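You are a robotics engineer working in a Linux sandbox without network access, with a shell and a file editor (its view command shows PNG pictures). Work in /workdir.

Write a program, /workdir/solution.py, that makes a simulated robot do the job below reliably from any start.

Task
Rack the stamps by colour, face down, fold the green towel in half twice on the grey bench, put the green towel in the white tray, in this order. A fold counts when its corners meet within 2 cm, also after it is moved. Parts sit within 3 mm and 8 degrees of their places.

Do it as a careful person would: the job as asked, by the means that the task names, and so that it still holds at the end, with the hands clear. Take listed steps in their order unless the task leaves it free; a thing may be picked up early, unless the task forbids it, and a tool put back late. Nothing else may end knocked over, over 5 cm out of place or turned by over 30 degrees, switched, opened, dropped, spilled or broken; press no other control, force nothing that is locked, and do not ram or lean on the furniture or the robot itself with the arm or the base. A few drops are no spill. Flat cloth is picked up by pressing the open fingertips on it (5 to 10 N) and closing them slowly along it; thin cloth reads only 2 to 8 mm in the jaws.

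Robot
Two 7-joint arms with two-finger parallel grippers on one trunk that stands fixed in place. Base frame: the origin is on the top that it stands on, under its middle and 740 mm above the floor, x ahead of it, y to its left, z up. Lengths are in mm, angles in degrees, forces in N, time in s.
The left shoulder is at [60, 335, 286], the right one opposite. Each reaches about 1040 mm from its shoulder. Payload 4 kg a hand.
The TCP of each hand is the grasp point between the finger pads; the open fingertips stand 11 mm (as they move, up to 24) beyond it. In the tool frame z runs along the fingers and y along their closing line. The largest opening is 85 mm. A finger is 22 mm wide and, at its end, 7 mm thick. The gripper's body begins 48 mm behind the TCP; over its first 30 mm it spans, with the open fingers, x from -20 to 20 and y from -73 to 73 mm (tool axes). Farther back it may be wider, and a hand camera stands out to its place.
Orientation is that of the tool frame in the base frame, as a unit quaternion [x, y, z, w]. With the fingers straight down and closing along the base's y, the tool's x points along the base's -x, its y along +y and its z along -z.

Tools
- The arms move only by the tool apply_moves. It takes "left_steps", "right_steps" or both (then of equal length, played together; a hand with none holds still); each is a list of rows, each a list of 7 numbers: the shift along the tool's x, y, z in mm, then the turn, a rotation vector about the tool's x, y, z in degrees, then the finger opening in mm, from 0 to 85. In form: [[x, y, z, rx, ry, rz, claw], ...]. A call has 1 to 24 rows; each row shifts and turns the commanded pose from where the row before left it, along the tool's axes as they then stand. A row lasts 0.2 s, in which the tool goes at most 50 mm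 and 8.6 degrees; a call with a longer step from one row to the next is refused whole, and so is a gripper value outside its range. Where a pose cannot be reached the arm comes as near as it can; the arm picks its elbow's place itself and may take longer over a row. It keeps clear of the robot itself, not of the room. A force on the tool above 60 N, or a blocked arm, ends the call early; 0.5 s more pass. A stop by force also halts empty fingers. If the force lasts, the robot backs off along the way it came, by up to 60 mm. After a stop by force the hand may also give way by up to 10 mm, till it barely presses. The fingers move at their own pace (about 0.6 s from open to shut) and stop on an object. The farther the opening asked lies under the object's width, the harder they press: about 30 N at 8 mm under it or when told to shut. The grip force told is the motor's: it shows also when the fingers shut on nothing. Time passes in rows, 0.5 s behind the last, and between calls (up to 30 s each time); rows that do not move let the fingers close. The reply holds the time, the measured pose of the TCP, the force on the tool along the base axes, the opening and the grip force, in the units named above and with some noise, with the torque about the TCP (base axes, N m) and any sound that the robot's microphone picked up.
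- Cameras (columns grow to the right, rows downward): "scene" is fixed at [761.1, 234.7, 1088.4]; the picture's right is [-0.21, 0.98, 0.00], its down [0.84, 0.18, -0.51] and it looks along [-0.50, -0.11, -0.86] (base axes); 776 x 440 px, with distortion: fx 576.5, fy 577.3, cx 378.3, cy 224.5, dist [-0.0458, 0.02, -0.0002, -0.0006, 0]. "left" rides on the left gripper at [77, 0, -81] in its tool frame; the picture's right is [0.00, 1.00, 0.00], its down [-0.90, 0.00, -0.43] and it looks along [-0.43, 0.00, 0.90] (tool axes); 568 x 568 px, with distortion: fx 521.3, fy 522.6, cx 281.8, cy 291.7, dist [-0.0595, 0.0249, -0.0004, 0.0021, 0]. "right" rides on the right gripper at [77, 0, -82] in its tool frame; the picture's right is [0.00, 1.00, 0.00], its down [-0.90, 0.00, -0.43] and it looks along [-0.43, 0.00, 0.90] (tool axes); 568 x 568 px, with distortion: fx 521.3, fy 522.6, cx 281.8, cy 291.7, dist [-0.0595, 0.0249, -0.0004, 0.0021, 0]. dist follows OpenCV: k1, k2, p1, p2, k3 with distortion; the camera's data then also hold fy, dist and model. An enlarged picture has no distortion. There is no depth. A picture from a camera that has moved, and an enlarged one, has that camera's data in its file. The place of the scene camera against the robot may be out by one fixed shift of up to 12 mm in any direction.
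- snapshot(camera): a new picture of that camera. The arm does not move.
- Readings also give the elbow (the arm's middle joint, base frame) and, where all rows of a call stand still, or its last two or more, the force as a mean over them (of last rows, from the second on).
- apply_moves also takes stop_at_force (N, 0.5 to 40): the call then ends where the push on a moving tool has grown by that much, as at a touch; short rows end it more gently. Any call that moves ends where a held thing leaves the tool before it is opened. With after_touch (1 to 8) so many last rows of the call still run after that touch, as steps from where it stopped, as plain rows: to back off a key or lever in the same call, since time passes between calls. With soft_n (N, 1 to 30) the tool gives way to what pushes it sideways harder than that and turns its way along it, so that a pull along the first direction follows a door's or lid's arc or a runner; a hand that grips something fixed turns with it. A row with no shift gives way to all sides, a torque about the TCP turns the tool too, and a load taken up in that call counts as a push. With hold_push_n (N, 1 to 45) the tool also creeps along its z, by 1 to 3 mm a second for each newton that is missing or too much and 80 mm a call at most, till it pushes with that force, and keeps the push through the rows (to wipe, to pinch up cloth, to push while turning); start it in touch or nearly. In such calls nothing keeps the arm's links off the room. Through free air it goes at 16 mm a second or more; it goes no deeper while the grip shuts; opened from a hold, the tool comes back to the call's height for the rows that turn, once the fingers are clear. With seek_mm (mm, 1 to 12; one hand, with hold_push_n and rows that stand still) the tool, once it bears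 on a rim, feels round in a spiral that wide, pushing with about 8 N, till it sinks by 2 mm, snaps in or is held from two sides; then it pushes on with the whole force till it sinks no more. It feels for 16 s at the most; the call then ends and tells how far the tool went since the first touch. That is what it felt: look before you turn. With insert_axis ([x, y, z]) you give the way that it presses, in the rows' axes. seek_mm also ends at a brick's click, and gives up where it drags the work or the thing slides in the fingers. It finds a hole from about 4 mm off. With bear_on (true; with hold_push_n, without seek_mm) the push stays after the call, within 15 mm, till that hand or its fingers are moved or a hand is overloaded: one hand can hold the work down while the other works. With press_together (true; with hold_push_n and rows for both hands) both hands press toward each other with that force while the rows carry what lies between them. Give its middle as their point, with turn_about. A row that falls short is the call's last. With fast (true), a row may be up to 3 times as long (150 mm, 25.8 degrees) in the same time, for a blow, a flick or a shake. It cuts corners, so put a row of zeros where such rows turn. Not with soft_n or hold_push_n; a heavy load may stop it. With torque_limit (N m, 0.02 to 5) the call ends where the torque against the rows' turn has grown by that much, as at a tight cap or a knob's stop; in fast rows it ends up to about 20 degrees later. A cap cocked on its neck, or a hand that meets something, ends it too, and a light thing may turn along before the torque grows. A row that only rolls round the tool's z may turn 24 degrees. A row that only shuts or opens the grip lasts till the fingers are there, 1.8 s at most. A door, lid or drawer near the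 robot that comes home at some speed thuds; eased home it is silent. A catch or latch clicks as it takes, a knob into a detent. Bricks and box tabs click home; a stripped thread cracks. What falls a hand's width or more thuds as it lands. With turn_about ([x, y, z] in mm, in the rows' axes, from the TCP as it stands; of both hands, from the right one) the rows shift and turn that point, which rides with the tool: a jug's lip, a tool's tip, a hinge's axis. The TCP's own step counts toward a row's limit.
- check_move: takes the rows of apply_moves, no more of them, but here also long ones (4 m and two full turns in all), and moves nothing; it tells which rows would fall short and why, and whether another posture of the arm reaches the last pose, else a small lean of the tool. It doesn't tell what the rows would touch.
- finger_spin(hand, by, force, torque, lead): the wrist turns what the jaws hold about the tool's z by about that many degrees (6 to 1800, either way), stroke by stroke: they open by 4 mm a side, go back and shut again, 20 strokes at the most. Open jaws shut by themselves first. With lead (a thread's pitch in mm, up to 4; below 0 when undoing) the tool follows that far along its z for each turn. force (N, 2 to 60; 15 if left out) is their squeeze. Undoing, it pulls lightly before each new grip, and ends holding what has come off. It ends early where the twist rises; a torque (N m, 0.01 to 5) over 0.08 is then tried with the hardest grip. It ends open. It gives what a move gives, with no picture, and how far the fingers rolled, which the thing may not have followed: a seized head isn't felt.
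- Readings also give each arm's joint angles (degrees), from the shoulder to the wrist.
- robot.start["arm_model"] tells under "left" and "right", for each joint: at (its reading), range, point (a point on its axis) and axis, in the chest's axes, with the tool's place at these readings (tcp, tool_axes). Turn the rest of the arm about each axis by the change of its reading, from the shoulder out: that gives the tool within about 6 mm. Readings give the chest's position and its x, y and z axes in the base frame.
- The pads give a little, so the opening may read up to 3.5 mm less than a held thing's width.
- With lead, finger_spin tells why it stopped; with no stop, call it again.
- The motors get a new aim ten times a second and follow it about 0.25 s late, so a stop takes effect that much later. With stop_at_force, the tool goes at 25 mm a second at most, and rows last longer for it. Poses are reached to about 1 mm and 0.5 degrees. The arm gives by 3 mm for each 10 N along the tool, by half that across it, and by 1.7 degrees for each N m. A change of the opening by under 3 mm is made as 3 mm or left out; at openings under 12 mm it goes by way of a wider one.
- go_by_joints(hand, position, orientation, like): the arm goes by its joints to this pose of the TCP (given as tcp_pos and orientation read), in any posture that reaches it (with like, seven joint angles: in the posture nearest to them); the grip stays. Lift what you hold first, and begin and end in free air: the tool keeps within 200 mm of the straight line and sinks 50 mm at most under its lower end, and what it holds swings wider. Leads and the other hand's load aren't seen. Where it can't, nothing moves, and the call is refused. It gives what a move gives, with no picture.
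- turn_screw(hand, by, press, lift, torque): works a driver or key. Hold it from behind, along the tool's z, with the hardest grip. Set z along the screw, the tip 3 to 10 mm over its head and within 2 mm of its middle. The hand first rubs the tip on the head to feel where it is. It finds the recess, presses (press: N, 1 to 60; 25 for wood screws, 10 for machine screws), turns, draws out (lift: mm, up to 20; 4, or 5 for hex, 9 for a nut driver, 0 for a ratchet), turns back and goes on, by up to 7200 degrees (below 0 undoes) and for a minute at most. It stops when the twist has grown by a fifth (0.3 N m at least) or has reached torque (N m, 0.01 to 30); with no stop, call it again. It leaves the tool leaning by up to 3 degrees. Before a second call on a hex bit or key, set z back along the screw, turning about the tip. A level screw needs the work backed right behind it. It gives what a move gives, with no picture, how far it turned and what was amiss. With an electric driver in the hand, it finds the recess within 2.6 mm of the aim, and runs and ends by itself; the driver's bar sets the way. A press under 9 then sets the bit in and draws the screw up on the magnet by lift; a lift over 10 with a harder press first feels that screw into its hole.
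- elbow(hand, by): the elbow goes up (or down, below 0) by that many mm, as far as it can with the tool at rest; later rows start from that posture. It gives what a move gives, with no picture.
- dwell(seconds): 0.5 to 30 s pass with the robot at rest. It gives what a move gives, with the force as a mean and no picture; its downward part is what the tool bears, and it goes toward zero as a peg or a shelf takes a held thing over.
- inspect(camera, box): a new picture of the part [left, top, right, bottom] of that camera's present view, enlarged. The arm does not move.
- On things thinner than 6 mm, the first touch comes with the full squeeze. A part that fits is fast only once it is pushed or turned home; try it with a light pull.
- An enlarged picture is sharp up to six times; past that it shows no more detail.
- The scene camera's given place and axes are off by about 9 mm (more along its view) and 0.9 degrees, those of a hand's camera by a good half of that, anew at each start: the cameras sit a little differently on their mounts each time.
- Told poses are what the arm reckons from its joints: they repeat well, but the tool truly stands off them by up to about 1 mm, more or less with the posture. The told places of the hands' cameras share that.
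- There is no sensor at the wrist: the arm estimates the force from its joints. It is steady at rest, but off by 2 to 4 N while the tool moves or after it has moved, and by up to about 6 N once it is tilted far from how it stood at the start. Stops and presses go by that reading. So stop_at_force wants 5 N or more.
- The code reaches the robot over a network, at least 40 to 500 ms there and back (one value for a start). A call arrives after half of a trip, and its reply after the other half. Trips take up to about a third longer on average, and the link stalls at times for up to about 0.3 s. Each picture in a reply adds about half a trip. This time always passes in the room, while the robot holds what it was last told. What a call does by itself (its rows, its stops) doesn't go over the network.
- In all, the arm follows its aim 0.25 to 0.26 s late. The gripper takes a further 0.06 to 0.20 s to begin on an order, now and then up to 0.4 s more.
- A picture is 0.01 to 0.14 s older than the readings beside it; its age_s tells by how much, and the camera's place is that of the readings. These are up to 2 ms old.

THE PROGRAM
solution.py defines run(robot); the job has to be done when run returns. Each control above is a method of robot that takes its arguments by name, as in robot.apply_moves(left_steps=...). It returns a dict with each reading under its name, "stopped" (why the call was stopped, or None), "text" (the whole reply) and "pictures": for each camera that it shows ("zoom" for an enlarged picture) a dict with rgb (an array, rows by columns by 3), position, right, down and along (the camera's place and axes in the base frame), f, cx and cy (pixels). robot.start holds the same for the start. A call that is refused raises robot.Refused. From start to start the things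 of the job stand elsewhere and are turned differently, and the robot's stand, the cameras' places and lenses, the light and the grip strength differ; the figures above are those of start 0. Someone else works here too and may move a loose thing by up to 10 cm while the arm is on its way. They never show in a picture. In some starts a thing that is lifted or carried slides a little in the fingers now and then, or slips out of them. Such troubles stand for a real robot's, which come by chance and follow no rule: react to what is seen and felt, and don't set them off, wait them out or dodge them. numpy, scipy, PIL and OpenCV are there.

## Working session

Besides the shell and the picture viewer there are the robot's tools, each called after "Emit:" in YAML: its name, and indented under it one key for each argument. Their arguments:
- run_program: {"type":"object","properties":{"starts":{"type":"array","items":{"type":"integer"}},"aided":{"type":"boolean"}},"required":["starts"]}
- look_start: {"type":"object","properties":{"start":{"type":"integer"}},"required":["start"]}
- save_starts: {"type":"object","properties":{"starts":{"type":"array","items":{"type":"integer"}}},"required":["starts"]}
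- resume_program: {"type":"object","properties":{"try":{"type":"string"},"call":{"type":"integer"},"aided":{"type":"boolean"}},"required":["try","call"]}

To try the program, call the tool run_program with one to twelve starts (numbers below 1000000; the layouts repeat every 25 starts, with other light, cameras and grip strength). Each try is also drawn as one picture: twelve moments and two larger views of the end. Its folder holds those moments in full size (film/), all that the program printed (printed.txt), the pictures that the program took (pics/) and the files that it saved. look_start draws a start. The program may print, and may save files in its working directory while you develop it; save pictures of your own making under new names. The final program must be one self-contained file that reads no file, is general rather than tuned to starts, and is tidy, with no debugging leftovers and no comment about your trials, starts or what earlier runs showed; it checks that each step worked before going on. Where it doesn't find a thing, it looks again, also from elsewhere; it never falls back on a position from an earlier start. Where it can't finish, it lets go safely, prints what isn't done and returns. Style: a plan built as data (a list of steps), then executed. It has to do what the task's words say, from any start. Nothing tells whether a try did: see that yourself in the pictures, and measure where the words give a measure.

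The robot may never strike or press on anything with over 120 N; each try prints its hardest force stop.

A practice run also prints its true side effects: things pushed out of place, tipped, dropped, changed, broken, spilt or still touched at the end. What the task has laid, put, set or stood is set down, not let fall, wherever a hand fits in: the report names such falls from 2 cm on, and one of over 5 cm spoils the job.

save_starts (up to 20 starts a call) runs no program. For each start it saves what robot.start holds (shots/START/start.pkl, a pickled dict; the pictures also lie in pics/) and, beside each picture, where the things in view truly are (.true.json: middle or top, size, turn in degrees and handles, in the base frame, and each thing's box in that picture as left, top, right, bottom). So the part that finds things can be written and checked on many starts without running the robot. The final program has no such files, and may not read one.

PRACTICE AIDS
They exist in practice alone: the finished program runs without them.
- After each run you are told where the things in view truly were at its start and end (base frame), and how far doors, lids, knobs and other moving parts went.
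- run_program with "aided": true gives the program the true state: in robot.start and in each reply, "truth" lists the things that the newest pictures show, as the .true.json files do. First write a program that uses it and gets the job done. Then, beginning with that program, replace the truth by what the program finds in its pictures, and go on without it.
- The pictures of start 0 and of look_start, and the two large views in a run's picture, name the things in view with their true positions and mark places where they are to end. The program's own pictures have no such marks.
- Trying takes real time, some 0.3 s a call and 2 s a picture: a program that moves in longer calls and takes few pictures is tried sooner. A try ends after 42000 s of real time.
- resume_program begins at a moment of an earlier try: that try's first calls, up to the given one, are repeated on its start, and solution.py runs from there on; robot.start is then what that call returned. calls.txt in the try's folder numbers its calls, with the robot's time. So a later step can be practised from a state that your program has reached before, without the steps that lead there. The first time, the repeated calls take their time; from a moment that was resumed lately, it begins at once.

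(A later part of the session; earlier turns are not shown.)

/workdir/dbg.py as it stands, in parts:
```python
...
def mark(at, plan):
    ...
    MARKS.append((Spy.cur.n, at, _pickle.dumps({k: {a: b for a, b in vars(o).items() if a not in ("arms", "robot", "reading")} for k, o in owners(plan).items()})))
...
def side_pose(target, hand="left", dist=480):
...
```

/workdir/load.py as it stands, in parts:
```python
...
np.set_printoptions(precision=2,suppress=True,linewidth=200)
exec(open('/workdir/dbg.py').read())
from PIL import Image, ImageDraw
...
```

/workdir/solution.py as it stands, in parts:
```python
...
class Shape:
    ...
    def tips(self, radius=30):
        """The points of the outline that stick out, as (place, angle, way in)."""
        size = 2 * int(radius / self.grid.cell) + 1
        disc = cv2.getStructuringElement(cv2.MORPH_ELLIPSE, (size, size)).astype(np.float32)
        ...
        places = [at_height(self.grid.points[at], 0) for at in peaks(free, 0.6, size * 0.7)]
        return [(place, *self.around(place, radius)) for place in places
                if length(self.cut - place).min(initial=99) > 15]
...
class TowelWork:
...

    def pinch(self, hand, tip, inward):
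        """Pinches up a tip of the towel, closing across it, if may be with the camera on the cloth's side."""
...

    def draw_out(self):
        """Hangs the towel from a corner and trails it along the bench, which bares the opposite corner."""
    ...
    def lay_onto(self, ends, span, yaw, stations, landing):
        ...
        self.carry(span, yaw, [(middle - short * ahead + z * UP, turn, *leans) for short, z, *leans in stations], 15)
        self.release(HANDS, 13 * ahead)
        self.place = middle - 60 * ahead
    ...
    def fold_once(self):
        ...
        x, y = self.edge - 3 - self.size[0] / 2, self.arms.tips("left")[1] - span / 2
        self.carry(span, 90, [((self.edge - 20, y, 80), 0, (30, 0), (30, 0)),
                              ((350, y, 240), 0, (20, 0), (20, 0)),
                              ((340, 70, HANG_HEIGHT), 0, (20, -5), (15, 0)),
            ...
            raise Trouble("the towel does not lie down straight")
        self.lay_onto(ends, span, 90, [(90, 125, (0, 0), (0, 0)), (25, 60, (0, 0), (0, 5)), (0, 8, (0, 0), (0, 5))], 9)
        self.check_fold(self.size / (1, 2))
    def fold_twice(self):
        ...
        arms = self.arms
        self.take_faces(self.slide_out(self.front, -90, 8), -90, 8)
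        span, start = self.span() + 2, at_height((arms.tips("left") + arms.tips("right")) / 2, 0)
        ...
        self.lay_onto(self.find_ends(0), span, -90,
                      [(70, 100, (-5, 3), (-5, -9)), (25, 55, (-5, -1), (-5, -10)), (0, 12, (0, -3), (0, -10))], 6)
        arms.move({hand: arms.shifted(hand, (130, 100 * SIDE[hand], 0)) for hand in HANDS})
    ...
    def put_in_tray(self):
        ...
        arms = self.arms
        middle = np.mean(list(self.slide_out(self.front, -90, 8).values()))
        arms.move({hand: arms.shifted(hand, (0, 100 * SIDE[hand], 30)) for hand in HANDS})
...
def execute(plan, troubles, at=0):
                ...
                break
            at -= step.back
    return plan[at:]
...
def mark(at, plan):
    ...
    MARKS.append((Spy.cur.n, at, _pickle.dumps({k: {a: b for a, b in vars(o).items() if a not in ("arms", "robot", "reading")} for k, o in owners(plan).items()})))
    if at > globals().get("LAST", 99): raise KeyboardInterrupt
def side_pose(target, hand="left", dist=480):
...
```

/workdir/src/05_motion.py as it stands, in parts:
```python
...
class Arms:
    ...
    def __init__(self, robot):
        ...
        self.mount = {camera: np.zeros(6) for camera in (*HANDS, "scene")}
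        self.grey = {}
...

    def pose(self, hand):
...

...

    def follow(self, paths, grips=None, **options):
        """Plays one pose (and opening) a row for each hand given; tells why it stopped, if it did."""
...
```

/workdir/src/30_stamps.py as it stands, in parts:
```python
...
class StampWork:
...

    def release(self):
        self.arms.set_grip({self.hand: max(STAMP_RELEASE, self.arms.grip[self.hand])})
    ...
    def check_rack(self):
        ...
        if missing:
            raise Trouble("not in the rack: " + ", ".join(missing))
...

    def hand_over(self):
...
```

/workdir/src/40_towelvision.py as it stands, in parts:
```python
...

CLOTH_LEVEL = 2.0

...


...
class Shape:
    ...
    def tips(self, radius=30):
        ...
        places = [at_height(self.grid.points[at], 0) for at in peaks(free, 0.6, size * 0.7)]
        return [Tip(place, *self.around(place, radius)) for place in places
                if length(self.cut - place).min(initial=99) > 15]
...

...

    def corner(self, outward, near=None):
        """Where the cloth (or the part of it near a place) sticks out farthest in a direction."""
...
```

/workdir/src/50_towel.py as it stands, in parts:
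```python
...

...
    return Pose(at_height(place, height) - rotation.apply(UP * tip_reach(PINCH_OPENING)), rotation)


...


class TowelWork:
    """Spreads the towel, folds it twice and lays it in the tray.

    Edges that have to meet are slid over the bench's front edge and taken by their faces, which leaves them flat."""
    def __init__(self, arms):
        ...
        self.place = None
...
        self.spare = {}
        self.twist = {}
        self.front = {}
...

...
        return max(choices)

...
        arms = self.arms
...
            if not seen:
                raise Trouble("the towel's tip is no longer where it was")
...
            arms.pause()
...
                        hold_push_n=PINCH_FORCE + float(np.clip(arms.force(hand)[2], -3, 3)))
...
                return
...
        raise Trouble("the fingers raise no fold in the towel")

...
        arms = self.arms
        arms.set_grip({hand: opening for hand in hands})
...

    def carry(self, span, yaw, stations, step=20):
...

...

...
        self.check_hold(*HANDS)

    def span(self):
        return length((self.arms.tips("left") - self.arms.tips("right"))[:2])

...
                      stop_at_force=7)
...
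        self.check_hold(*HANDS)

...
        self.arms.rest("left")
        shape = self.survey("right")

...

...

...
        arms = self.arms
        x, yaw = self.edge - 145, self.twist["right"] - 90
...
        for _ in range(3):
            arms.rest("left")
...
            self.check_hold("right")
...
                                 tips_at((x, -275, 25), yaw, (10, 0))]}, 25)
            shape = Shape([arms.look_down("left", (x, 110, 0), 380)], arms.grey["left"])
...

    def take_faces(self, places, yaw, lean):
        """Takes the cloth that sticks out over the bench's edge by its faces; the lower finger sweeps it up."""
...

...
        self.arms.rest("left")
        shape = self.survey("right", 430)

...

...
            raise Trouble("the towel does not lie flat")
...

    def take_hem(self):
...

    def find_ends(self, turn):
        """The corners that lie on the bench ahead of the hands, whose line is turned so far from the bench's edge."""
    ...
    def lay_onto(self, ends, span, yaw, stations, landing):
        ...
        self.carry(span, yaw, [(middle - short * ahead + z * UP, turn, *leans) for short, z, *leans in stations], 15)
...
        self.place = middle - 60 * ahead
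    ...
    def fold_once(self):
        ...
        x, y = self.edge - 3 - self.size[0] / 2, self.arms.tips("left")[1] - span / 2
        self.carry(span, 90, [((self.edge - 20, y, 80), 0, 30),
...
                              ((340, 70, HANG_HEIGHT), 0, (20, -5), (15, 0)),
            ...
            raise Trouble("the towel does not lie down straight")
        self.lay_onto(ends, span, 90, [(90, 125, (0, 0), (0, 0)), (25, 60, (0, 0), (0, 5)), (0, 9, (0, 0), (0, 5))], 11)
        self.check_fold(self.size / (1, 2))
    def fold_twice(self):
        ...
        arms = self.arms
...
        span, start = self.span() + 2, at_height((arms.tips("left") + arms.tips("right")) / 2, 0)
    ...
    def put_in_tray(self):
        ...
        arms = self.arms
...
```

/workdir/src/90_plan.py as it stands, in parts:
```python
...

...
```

View /workdir/view/a.png

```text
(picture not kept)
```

```bash
cd /workdir && grep -n "def bench_grey" -A12 src/20_stampvision.py; python3 - <<'E'
exec(open('ed.py').read())
sub(M,'''    def follow(self, paths''','''    def look_closely(self, point, reach):
        """The scene camera's enlarged picture of the bench round a point."""
        scene = self.look("scene")
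        rim = np.clip(scene.pixels(circle_points(point, [reach])[:, 0]), 0, scene.rgb.shape[1::-1]).astype(int)
        return View(self.robot.inspect(camera="scene", box=np.r_[rim.min(0), rim.max(0)].tolist())["pictures"]["zoom"])

    def follow(self, paths''')
sub(M,'''        self.grey = {}
''','''        self.grey = {}
        self.posts = []
''')
sub(S,'''            raise Trouble("not in the rack: " + ", ".join(missing))
''','''            raise Trouble("not in the rack: " + ", ".join(missing))
        self.arms.posts = [(x, y, 0.75 * RACK_PITCH, z) for x, y, z in self.tops]
''')
sub(TV,'''CLOTH_LEVEL = 2.0
''','''CLOTH_LEVEL = 2.0

# A point where the towel's outline sticks out, the angle that the cloth fills there, and the way into it.
Tip = namedtuple("Tip", "place angle inward")
''')
sub(TV,'''        """The points of the outline that stick out, as (place, angle, way in)."""
''','')
sub(TV,"return [(place, *self.around(place, radius))","return [Tip(place, *self.around(place, radius))")
sub(TV,'''    def corner(self, outward, near=None):''','''    def crookedness(self, right, left):
        """How far the outline strays from a straight hem between two points, which has the cloth behind it."""
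        ahead = np.cross(unit(left - right), UP)
        points = np.linspace(right, left, 30)[2:-2, None] + np.arange(-29.5, 30)[:, None] * ahead
        cloth = ndimage.map_coordinates(self.mask, np.moveaxis(self.grid.index(points), -1, 0), order=0)
        return np.abs(cloth.sum(1) - 30).max()

    def corner(self, outward, near=None):''')
sub(T,'''        self.spare = {}
''','''        self.spent = []
        self.spare = {}
''')
between(T,'    def pinch(self, hand, tip, inward):','    def release(','''    def plan_pinch(self, hand, tip):
        """How well and with what turn a hand can close across a tip, if may be with its camera on the cloth's side."""
        posts, choices = fixed_posts(hand) + self.arms.posts, []
        for twist, skew, pitch in itertools.product((0, -180), (0, -25, 25, -45, 45), (0, -10, 10, -20, 20)):
            yaw = heading(tip.inward) + 180 + twist + skew
            poses = [pinching(tip.place + PINCH_DEPTH * tip.inward, height, attitude(yaw, pitch)) for height in (0, 110)]
            room = min(min(ease(hand, pose), clearance(pose, PINCH_OPENING, posts) / 3, 8) for pose in poses)
            beyond = max(0, poses[0].position[0] + 22 * abs(towards(yaw)[1]) - self.edge)
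            choices.append((room - beyond + twist / 90 - abs(skew) / 15 - abs(pitch) / 5, twist, yaw, pitch))
        return max(choices)

    def pinch(self, hand, tip):
        """Presses the open fingertips on a tip of the towel and closes them; where no fold rises, it takes more."""
        arms = self.arms
        _, self.twist[hand], yaw, pitch = self.plan_pinch(hand, tip)
        rotation, above = attitude(yaw, pitch), 10 + abs(pitch) / 5
        for more in (0, 4, 8, 12):
            arms.travel(hand, pinching(tip.place + PINCH_DEPTH * tip.inward, 130, rotation), PINCH_OPENING + 20)
            seen = [other for other in self.outline(hand).tips() if length(other.place - tip.place) < 35]
            if not seen:
                raise Trouble("the towel's tip is no longer where it was")
            tip = min(seen, key=lambda other: length(other.place - tip.place) + other.angle / 4)
            log("pinch", hand, tip.place, heading(tip.inward), tip.angle, yaw, pitch, towel())
            spot, opening = tip.place + (PINCH_DEPTH + more) * tip.inward, PINCH_OPENING + 2 * more
            arms.move({hand: [pinching(spot, height, rotation) for height in (30, above)]}, 25, {hand: opening})
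            arms.pause()
            log("  level", (rotation.inv() * arms.pose(hand).rotation).as_rotvec(degrees=True), arms.force(hand), arms.reading[hand + "_torque"])
            ramp = np.r_[[opening] * 6, np.arange(opening - 4, 12, -4), 0]
            arms.follow({hand: [Pose(arms.pose(hand).position, rotation)] * len(ramp)}, {hand: ramp},
                        hold_push_n=PINCH_FORCE + float(np.clip(arms.force(hand)[2], -3, 3)))
            log("  shut", (rotation.inv() * arms.pose(hand).rotation).as_rotvec(degrees=True), arms.force(hand), arms.tips(hand) - spot, arms.opening(hand))
            arms.push({hand: arms.shifted(hand, 30 * UP)}, 15)
            if self.holds(hand) and not arms.reading["stopped"]:
                return
            self.release([hand])
        raise Trouble("the fingers raise no fold in the towel")

''')
sub(T,'''

class TowelWork:''','''

def pinching(place, height, rotation):
    """The pose with the opened fingertips at a height over a place."""
    return Pose(at_height(place, height) - rotation.apply(UP * tip_reach(PINCH_OPENING)), rotation)


def other_than(hand):
    return HANDS[1 - HANDS.index(hand)]


class TowelWork:''')
between(T,'    def draw_out(self):','    def take_faces(','''    def stretch(self, span, hands):
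        """Draws the hands apart to a span, or till the cloth between them is taut."""
        arms, more = self.arms, span - self.span()
        line = unit((arms.tips("left") - arms.tips("right")) * (1, 1, 0))
        if more > 0:
            arms.push({hand: arms.shifted(hand, SIDE[hand] * more / len(hands) * line) for hand in hands}, 4,
                      stop_at_force=7)
        log("stretched", round(span - more), self.span(), arms.force("left"), arms.force("right"))
        self.check_hold(*HANDS)

    def take_corner(self):
        """Takes the flattest and squarest corner with the right hand; one that has not served before goes first."""
        self.arms.rest("left")
        shape = self.survey("right")

        def merit(tip):
            awkward = 8 * max(0, 5 - self.plan_pinch("right", tip)[0]) + max(0, 110 - tip.place[0]) / 2
            spent = 40 * sum(length(tip.place[:2] - place[:2]) < 60 for place in self.spent[-3:])
            log("  tip", tip.place, round(shape.flaws(tip.place)), round(awkward), spent)
            return -shape.flaws(tip.place) - awkward - spent

        tip = max(shape.tips(), key=merit, default=None)
        if tip is None:
            raise Trouble("no corner of the towel is to be seen")
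        self.spent.append(tip.place)
        self.pinch("right", tip)

    def take_diagonal(self):
        """Trails the hanging towel along the bench, which bares the opposite corner for the left hand."""
        arms = self.arms
        x, yaw = self.edge - 145, self.twist["right"] - 90
        self.place = np.array([x, -60, 0])
        for _ in range(3):
            arms.rest("left")
            position, rotation = arms.pose("right")
            arms.move({"right": Pose(np.array([x + 20, position[1] / 2 + 90, 220]), rotation)})
            arms.move({"right": tips_at((x, 300, DIAGONAL - 20), yaw, (0, -45))}, 30)
            self.check_hold("right")
            arms.move({"right": [tips_at((x, 110, 370), yaw, (10, -20)), tips_at((x, -210, 70), yaw, (12, 0)),
                                 tips_at((x, -275, 25), yaw, (10, 0))]}, 25)
            shape = Shape([arms.look_down("left", (x, 110, 0), 380)], arms.grey["left"])
            held = arms.tips("right")
            tail = max(shape.tips(), key=lambda tip: length(tip.place - held) - tip.angle / 2, default=None)
            if tail is None or length(tail.place - held) < TOWEL_WIDTH:
                raise Trouble("the towel does not trail out")
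            log("kite", tail.place, length(tail.place - held), tail.angle, shape.flaws(tail.place), towel())
            if tail.angle < 115:
                break
        self.pinch("left", tail)

    def next_corner(self, shape, hand):
        """Of the towel laid down from its diagonal, the free corner that comes first along the hem from a hand."""
        held = self.arms.tips(hand)
        tips = [tip for tip in shape.tips() if tip.place[0] > held[0] + 60 and length(tip.place - held) > 120]
        if not tips:
            raise Trouble("no free corner of the towel is to be seen")
        return max(tips, key=lambda tip: SIDE[hand] * heading(tip.place - held) - tip.angle / 4)

    def take_short_side(self):
        """Lays the towel down from its diagonal. The hand farther from the upper layer's free corner changes to it."""
        arms, taut = self.arms, DIAGONAL - 2 * PINCH_DEPTH
        self.carry(min(self.span(), taut) - 10, 90, [((300, 0, 200), 0, 25), ((260, 30, 290), 0, 40)], 30)
        self.stretch(taut, HANDS)
        self.carry(self.span() - 8, 90, [((self.edge + 50, 70, 260), 0, 0), ((self.edge + 50, 70, 140), 0, 0),
                                         ((self.edge - 135, 70, 115), 1, 20), ((self.edge - 230, 70, 20), 2, 25)])
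        self.place = np.array([self.edge - 100, 70, 0])
        scene = arms.look_closely(self.place, 190)
        shape = Shape([scene], bench_grey(scene))

        def on_top(hand):
            corner = self.next_corner(shape, hand).place
            too_far = length(corner - arms.tips(hand)) > TOWEL_WIDTH + 25
            log("  top", hand, corner, too_far, shape.hem_strength(corner, -SIDE[hand] * np.arange(105, 156, 2)))
            return not too_far, shape.hem_strength(corner, -SIDE[hand] * np.arange(105, 156, 2))

        keeper = max(HANDS, key=on_top)
        taker = other_than(keeper)
        self.spent += [arms.tips(hand) for hand in HANDS]
        self.release([taker], 10 * AHEAD)
        tip = self.next_corner(Shape([arms.look_down(taker, self.place, 380)], arms.grey[taker]), keeper)
        log("triangle", keeper, tip.place, length(tip.place - arms.tips(keeper)), towel())
        if not 170 < length(tip.place - arms.tips(keeper)) < TOWEL_WIDTH + 10:
            raise Trouble("the towel's short side does not lie free")
        self.pinch(taker, tip)
        arms.move({hand: arms.shifted(hand, 100 * UP) for hand in HANDS}, 30)
        self.stretch(TOWEL_WIDTH - 55, [taker])
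        if self.span() < TOWEL_WIDTH - 80:
            raise Trouble("the towel's short side does not come free")

    def spread(self):
        """Hangs the towel from a short side and draws it over the bench's edge, so that the other one lies flat."""
        span, edge = self.span() - 3, self.edge
        for step, stations in ((30, [(350, 80, 280, 20), (edge - 50, 55, HANG_HEIGHT + 5, 15)]),
                               (25, [(edge + 30, 55, HANG_HEIGHT + 5, 0), (edge + 30, 55, HANG_HEIGHT - 75, 0),
                                     (330, 55, 230, 15), (250, 55, 175, 25), (170, 55, 175, 30),
                                     (210, 55, 90, 15), (275, 55, 20, 0)])):
            self.carry(span, 110, [((x, y, z), 0, lean) for x, y, z, lean in stations], step)
            log("spread", peek(self.arms, 280, (380, 55, 150)))
        self.release(HANDS)
        self.place = np.array([edge - 130, 55, 0])

    def slide(self, corners, goal, yaw, lean):
        """Slides the towel by its front corners, with the fingertips pressed on it, till their middle is at a goal."""
        arms, opening = self.arms, 16
        middle, side = (corners["left"] + corners["right"]) / 2, corners["left"] - corners["right"]

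        def on(hand, part, z):
            turn = (1 - part) * (heading(side) - 90)
            place = (middle + part * (at_height(goal, 0) - middle) - 42 * towards(turn)
                     + SIDE[hand] * (length(side) / 2 - 25) * towards(turn + 90))
            return tips_at(place + z * UP, yaw * SIDE[hand] + turn, (0, lean * SIDE[hand]), opening)

        for hand in reversed(HANDS):
            if arms.miss(hand, on(hand, 0, 90)) > 30:
                above = on(hand, 0, 110)
                arms.travel(hand, Pose(above.position + 50 * SIDE[hand] * LEFT, above.rotation), opening)
        arms.move({hand: [on(hand, 0, z) for z in (40, 10)] for hand in HANDS})
        rows = 3 + int(max(length(on(hand, 1, 0).position - on(hand, 0, 0).position) for hand in HANDS) / 10)
        parts = np.r_[[0] * 4, np.linspace(0, 1, min(rows, 19)), 1]
        arms.follow({hand: [on(hand, part, 10) for part in parts] for hand in HANDS}, hold_push_n=6)
        arms.move({hand: on(hand, 1, 100) for hand in HANDS}, 25)

    def slide_out(self, corners, y, yaw, lean):
        """Slides the towel's front side just over the bench's edge; tells along y where to take its corners."""
        half = length(corners["left"] - corners["right"]) / 2
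        for _ in range(4):
            self.slide(corners, (self.edge + OVERHANG, y), yaw, lean)
            corners = {hand: self.outline(hand).corner(AHEAD + SIDE[hand] * LEFT, (self.edge, y + SIDE[hand] * half))
                       for hand in HANDS}
            self.spare = {hand: corners[hand][0] - self.edge for hand in HANDS}
            y = (corners["left"][1] + corners["right"][1]) / 2
            log("slid", corners, towel())
            if max(abs(spare - OVERHANG) for spare in self.spare.values()) < 6:
                return {hand: corners[hand][1] - CORNER_INSET * SIDE[hand] for hand in HANDS}
        raise Trouble("the towel did not slide to the bench's edge")

''')
between(T,'    def take_hem(self):','    def find_ends(','''    def find_hem(self):
        """The corners of the short side that lies flat and faces the bench's edge."""
        self.arms.rest("left")
        shape = self.survey("right", 430)

        def misfit(pair):
            right, left = (tip.place for tip in pair)
            angles = [shape.around(corner, 50)[0] for corner in (right, left)]
            return max(abs(length(left - right) - TOWEL_WIDTH) / 18, abs(heading(left - right) - 90) / 28,
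                       shape.crookedness(right, left) / 15, np.abs(np.subtract(angles, 95)).max() / 20)

        pair = min(itertools.permutations(shape.tips(), 2), key=misfit, default=None)
        log("hem", pair and [misfit(pair), pair[0].place, pair[1].place, shape.crookedness(pair[0].place, pair[1].place), [shape.around(t.place, 50)[0] for t in pair]], towel())
        if pair is None or misfit(pair) > 1:
            raise Trouble("the towel does not lie flat")
        return {hand: shape.corner(-tip.inward, tip.place) for hand, tip in zip(reversed(HANDS), pair)}

    def take_hem(self):
        corners = self.find_hem()
        if max(corner[0] for corner in corners.values()) > self.edge + OVERHANG:
            self.slide(corners, (self.edge - 45, 40), 90, 0)
            corners = self.find_hem()
        self.size = np.array([1, TOWEL_LENGTH / TOWEL_WIDTH]) * length(corners["left"] - corners["right"])
        self.take_faces(self.slide_out(corners, 30, 90, 0), 90, 0)

''')
between(T,'    def release(','    def span(','''    def release(self, hands, away=0.0, opening=CLOTH_RELEASE, rise=12):
        """Opens the fingers, draws them away from the cloth while it sinks off them, and rises clear of it."""
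        arms = self.arms
        arms.set_grip({hand: opening for hand in hands})
        arms.move({hand: arms.shifted(hand, away + rise * UP) for hand in hands}, 8)
        arms.move({hand: arms.shifted(hand, 110 * UP) for hand in hands}, 25)

    def carry(self, span, yaw, stations, step=20):
        """Moves both hands, span apart, through stations.

        Each gives their middle, the turn of their line, and either one lean ahead or the leans of each hand."""
        def pose(hand, middle, turn, *leans):
            lean = leans[HANDS.index(hand)] if len(leans) > 1 else (leans[0], 0)
            return tips_at(np.array(middle) + SIDE[hand] * span / 2 * towards(90 + turn),
                           SIDE[hand] * yaw + turn + self.twist[hand], lean)

        self.arms.move({hand: [pose(hand, *station) for station in stations] for hand in HANDS}, step)
        self.check_hold(*HANDS)

''')
sub(T,"self.release(HANDS, 13 * ahead)","self.release(HANDS, 22 * ahead, 20, -2)")
sub(T,"(0, 8, (0, 0), (0, 5))], 9)","(0, 9, (0, 0), (0, 5))], 11)")
sub(T,"self.take_faces(self.slide_out(self.front, -90, 8), -90, 8)","self.take_faces(self.slide_out(self.front, self.place[1], -90, 8), -90, 8)")
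sub(T,"self.slide_out(self.front, -90, 8).values()","self.slide_out(self.front, self.place[1], -90, 8).values()")
sub(T,"[((self.edge - 20, y, 80), 0, (30, 0), (30, 0)),\n                              ((350, y, 240), 0, (20, 0), (20, 0)),","[((self.edge - 20, y, 80), 0, 30),\n                              ((350, y, 240), 0, 20),")
sub(T,'''            self.release(holding)
''','''            self.spent += [arms.tips(hand) for hand in holding]
            self.release(holding)
''')
between(P,'# After trouble','def execute','''# After trouble in a step its recovery runs, and the plan goes on from the step whose action is its fallback.
Step = namedtuple("Step", "aim action recovery fallback tries")


def make_plan(arms):
    stamps, towel = StampWork(arms), TowelWork(arms)
    return [
        Step("find the rack", stamps.find_rack, arms.pause, stamps.find_rack, 3),
        Step("rack the stamps by colour, face down", stamps.rack_all, stamps.let_go, stamps.rack_all, 10),
        Step("check the rack", stamps.check_rack, arms.pause, stamps.rack_all, 4),
        Step("find the bench's front edge", towel.find_edge, arms.pause, towel.find_edge, 3),
        Step("bring in the right hand", stamps.hand_over, arms.pause, stamps.hand_over, 3),
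        Step("take the towel by a corner", towel.take_corner, towel.let_go, towel.take_corner, 8),
        Step("take the opposite corner", towel.take_diagonal, towel.let_go, towel.take_corner, 6),
        Step("take the towel by a short side", towel.take_short_side, towel.let_go, towel.take_corner, 8),
        Step("spread the towel", towel.spread, towel.let_go, towel.take_corner, 6),
        Step("take the towel's flat side", towel.take_hem, towel.let_go, towel.take_corner, 8),
        Step("fold the towel in half", towel.fold_once, towel.let_go, towel.take_corner, 5),
        Step("fold the towel in half again", towel.fold_twice, towel.let_go, towel.take_corner, 4),
        Step("put the towel in the tray", towel.put_in_tray, towel.let_go, towel.take_corner, 3),
    ]


''')
sub(P,"at -= step.back","at = [other.action for other in plan].index(step.fallback)")
E
cat > exp.py <<'E'
def run(robot):
    import traceback
    robot = Spy(robot); arms = Arms(robot); plan = make_plan(arms); at = 0
    if "RESUME" in globals():
        robot.n, at, state = RESUME; arms.reading = robot.dwell(seconds=0.5)
        for k, d in _pickle.loads(state).items(): vars(owners(plan)[k]).update(d)
    try:
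        if "prepare" in globals(): prepare(robot, arms, plan)
        if "ONCE" in globals(): plan = [s._replace(tries=1) if k > 4 else s for k, s in enumerate(plan)]
        for step in execute(plan, (Trouble, robot.Refused), at)[:1]: log("NOT DONE", step.aim)
    except KeyboardInterrupt: log("CUT")
    except Exception: log("CRASH", traceback.format_exc()[-700:])
    finally: robot.save(mount=arms.mount, grey=arms.grey, marks=MARKS)
E
python3 - <<'E'
s=open('/workdir/dbg.py').read()
s=s.replace('''    if at > globals().get("LAST", 99): raise KeyboardInterrupt''','''    if at > globals().get("LAST", 99) or sum(m[1] == 5 for m in MARKS) > globals().get("CYCLES", 99): raise KeyboardInterrupt''')
open('/workdir/dbg.py','w').write(s)
exec(open('/workdir/load.py').read())
for x in (190,170,150):
  for lean in ((0,-10),(5,-10),(10,-10),(5,-6)):
    p=tips_at((x,-50,10),90,lean,20); print(x,lean,posture('right',p).round(),round(ease('right',p)))
  for lean in ((0,-3),(5,-3),(10,-3),(5,1)):
    p=tips_at((x,122,10),-90,lean,20); print('L',x,lean,posture('left',p).round(),round(ease('left',p)))
for t in (2,):
  for h in HANDS:
    p=tips_at(np.array((220,70,20))+SIDE[h]*211*towards(90+t),SIDE[h]*90+t,(25,0)); print(h,p.position,posture(h,p).round(),ease(h,p), clearance(p,36,[(184,-126,11,58),(184,-170,11,58)]))
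E
```

```text
3:def bench_grey(view):
4-    """The colour in which a picture shows the bare bench."""
5-    grid = Grid(BENCH_LOW, BENCH_HIGH, 0, 5)
6-    colours = view.sample(grid.points)[view.shows(grid.points)]
7-    dull = colours[(np.ptp(colours, axis=1) < 0.3 * colours.max(1)) & (colours.mean(1) > 55)]
8-    return np.median(dull, 0) if len(dull) > 20 else np.full(3, 128.0)
9-
10-
11-def tint(colour, grey):
12-    """A colour against the bench's grey, in a space where shade counts for less than hue."""
13-    logs = np.log((np.asarray(colour, float) + 10) / (np.asarray(grey) + 10))
14-    return logs - 0.6 * logs.mean(-1, keepdims=True)
15-
190 (0, -10) [ 60.  30.   0. 141. -95.   5. -55.] -3
190 (5, -10) [ 54.  31.   0. 139. -64.  11. -82.] 3
190 (10, -10) [ 50.  33.   0. 136. -54.  17. -88.] 7
190 (5, -6) [  57.   31.    0.  135.  -34.   13. -114.] 5
L 190 (0, -3) [  60.   29.    0.  141.    7.   12. -157.] 2
L 190 (5, -3) [  55.   30.    0.  138.   -8.   17. -137.] 5
L 190 (10, -3) [  50.   32.    0.  135.  -15.   23. -126.] 8
L 190 (5, 1) [  52.   30.    0.  141.  -22.   12. -120.] 2
170 (0, -10) [ 64.  30.   0. 143.  64.  -5. 142.] -13
170 (5, -10) [ 58.  31.   0. 141. -75.  10. -75.] 2
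170 (10, -10) [ 53.  32.   0. 138. -61.  16. -84.] 5
170 (5, -6) [  60.   31.    0.  137.  -38.   12. -113.] 4
L 170 (0, -3) [  64.   29.    0.  142.    7.   11. -161.] 1
L 170 (5, -3) [  58.   30.    0.  140.  -10.   16. -138.] 3
L 170 (10, -3) [  53.   31.    0.  137.  -18.   21. -126.] 6
L 170 (5, 1) [  55.   29.    0.  143.  -27.   11. -119.] 0
150 (0, -10) [ 68.  30.   0. 145.  45.  -5. 157.] -13
150 (5, -10) [ 62.  30.   0. 143. -87.   9. -66.] 0
150 (10, -10) [ 57.  32.   0. 140. -69.  15. -79.] 3
150 (5, -6) [  64.   30.    0.  139.  -43.   10. -112.] 2
L 150 (0, -3) [  68.   29.    0.  144.    6.   10. -165.] -1
L 150 (5, -3) [  62.   30.    0.  142.  -13.   14. -140.] 1
L 150 (10, -3) [  57.   31.    0.  139.  -21.   19. -126.] 4
L 150 (5, 1) [  60.   29.    0.  145.  -33.    9. -117.] -2
left [222.78 280.87  41.75] [ 10.  35.   0. 135.  -7.  35.  85.] 8.334829727153306 301.00771523726
right [ 237.51 -140.87   41.75] [ 32.  38.   0. 123. -19.  43.  77.] 20.08467019736429 12.758667151321177
```

```bash
cd /workdir && python3 - <<'E'
exec(open('ed.py').read())
sub(T,"(25, 55, (-5, -1), (-5, -10)), (0, 12, (0, -3), (0, -10))], 6)","(25, 55, (0, -1), (2, -9)), (0, 14, (6, -3), (8, -9))], 9)")
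sub(M,'''        scene = self.look("scene")
''','''        scene = self.look("scene")
        self.grey["scene"] = bench_grey(scene)
''')
sub(T,'''        scene = arms.look_closely(self.place, 190)
        shape = Shape([scene], bench_grey(scene))
''','''        shape = Shape([arms.look_closely(self.place, 190)], arms.grey["scene"])
''')
E
echo "CYCLES = 3" > x1.py; ./mk.sh "x1.py exp.py" && python3 -m pyflakes solution.py 2>&1 | head; python3 - <<'E'
exec(open('/workdir/load.py').read())
class A: posts=[]
t=TowelWork(A); t.edge=450
t0=time.time(); print(t.plan_pinch("right",Tip(np.array([115,54,0.]),90,towards(80))),t.plan_pinch("right",Tip(np.array([437,164,0.]),90,towards(190))),t.plan_pinch("right",Tip(np.array([53,237,0.]),90,towards(-30))),time.time()-t0)
for r,ns in {101:(332,335),103:(424,),104:(368,371),123:(364,367),121:(459,)}.items():
    d,vs=shots(f'037_start{r}'); vs=[v for v in vs if v.n in ns]; sh=Shape(vs,d['grey']['right'])
    A.rest=lambda h:None; t.survey=lambda *a:sh; towel=lambda:''
    try: print(r,t.find_hem())
    except Trouble as e: print(r,e)
E
```

```text
python3.13: No module named pyflakes
(8.0, 0, 260.0, 0) (8.0, 0, 10.0, 0) (np.float64(-0.09694649759159768), 0, 150.0, -20) 0.08343815803527832
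hem [0.7683001507980849, array([ 274., -149.,    0.]), array([382., 125.,   0.]), np.int64(8), [99.05294362221672, 91.67324722093171]] 
101 {'right': array([ 275.01, -149.59,    0.  ]), 'left': array([382.72, 125.62,   0.  ])}
hem [np.float64(0.6224120438775493), array([430., -27.,   0.]), array([372., 262.,   0.]), np.int64(4), [100.74889869580396, 82.55175912244901]] 
103 {'right': array([430.4 , -28.03,   0.  ]), 'left': array([372.72, 262.75,   0.  ])}
hem [np.float64(0.4666666666666667), array([ 385., -102.,    0.]), array([417., 190.,   0.]), np.int64(7), [103.45325948882144, 92.72748956397243]] 
104 {'right': array([ 386.45, -102.08,    0.  ]), 'left': array([417.51, 190.91,   0.  ])}
hem [0.3505571029554884, array([ 331., -124.,    0.]), array([381., 165.,   0.]), np.int64(4), [97.08196880696669, 93.23169242368755]] 
123 {'right': array([ 331.98, -124.42,    0.  ]), 'left': array([381.34, 166.18,   0.  ])}
hem [np.float64(2.0), array([176., -10.,   0.]), array([400., 178.,   0.]), np.int64(30), [107.07435275404825, 92.26912332786777]] 
121 the towel does not lie flat
```

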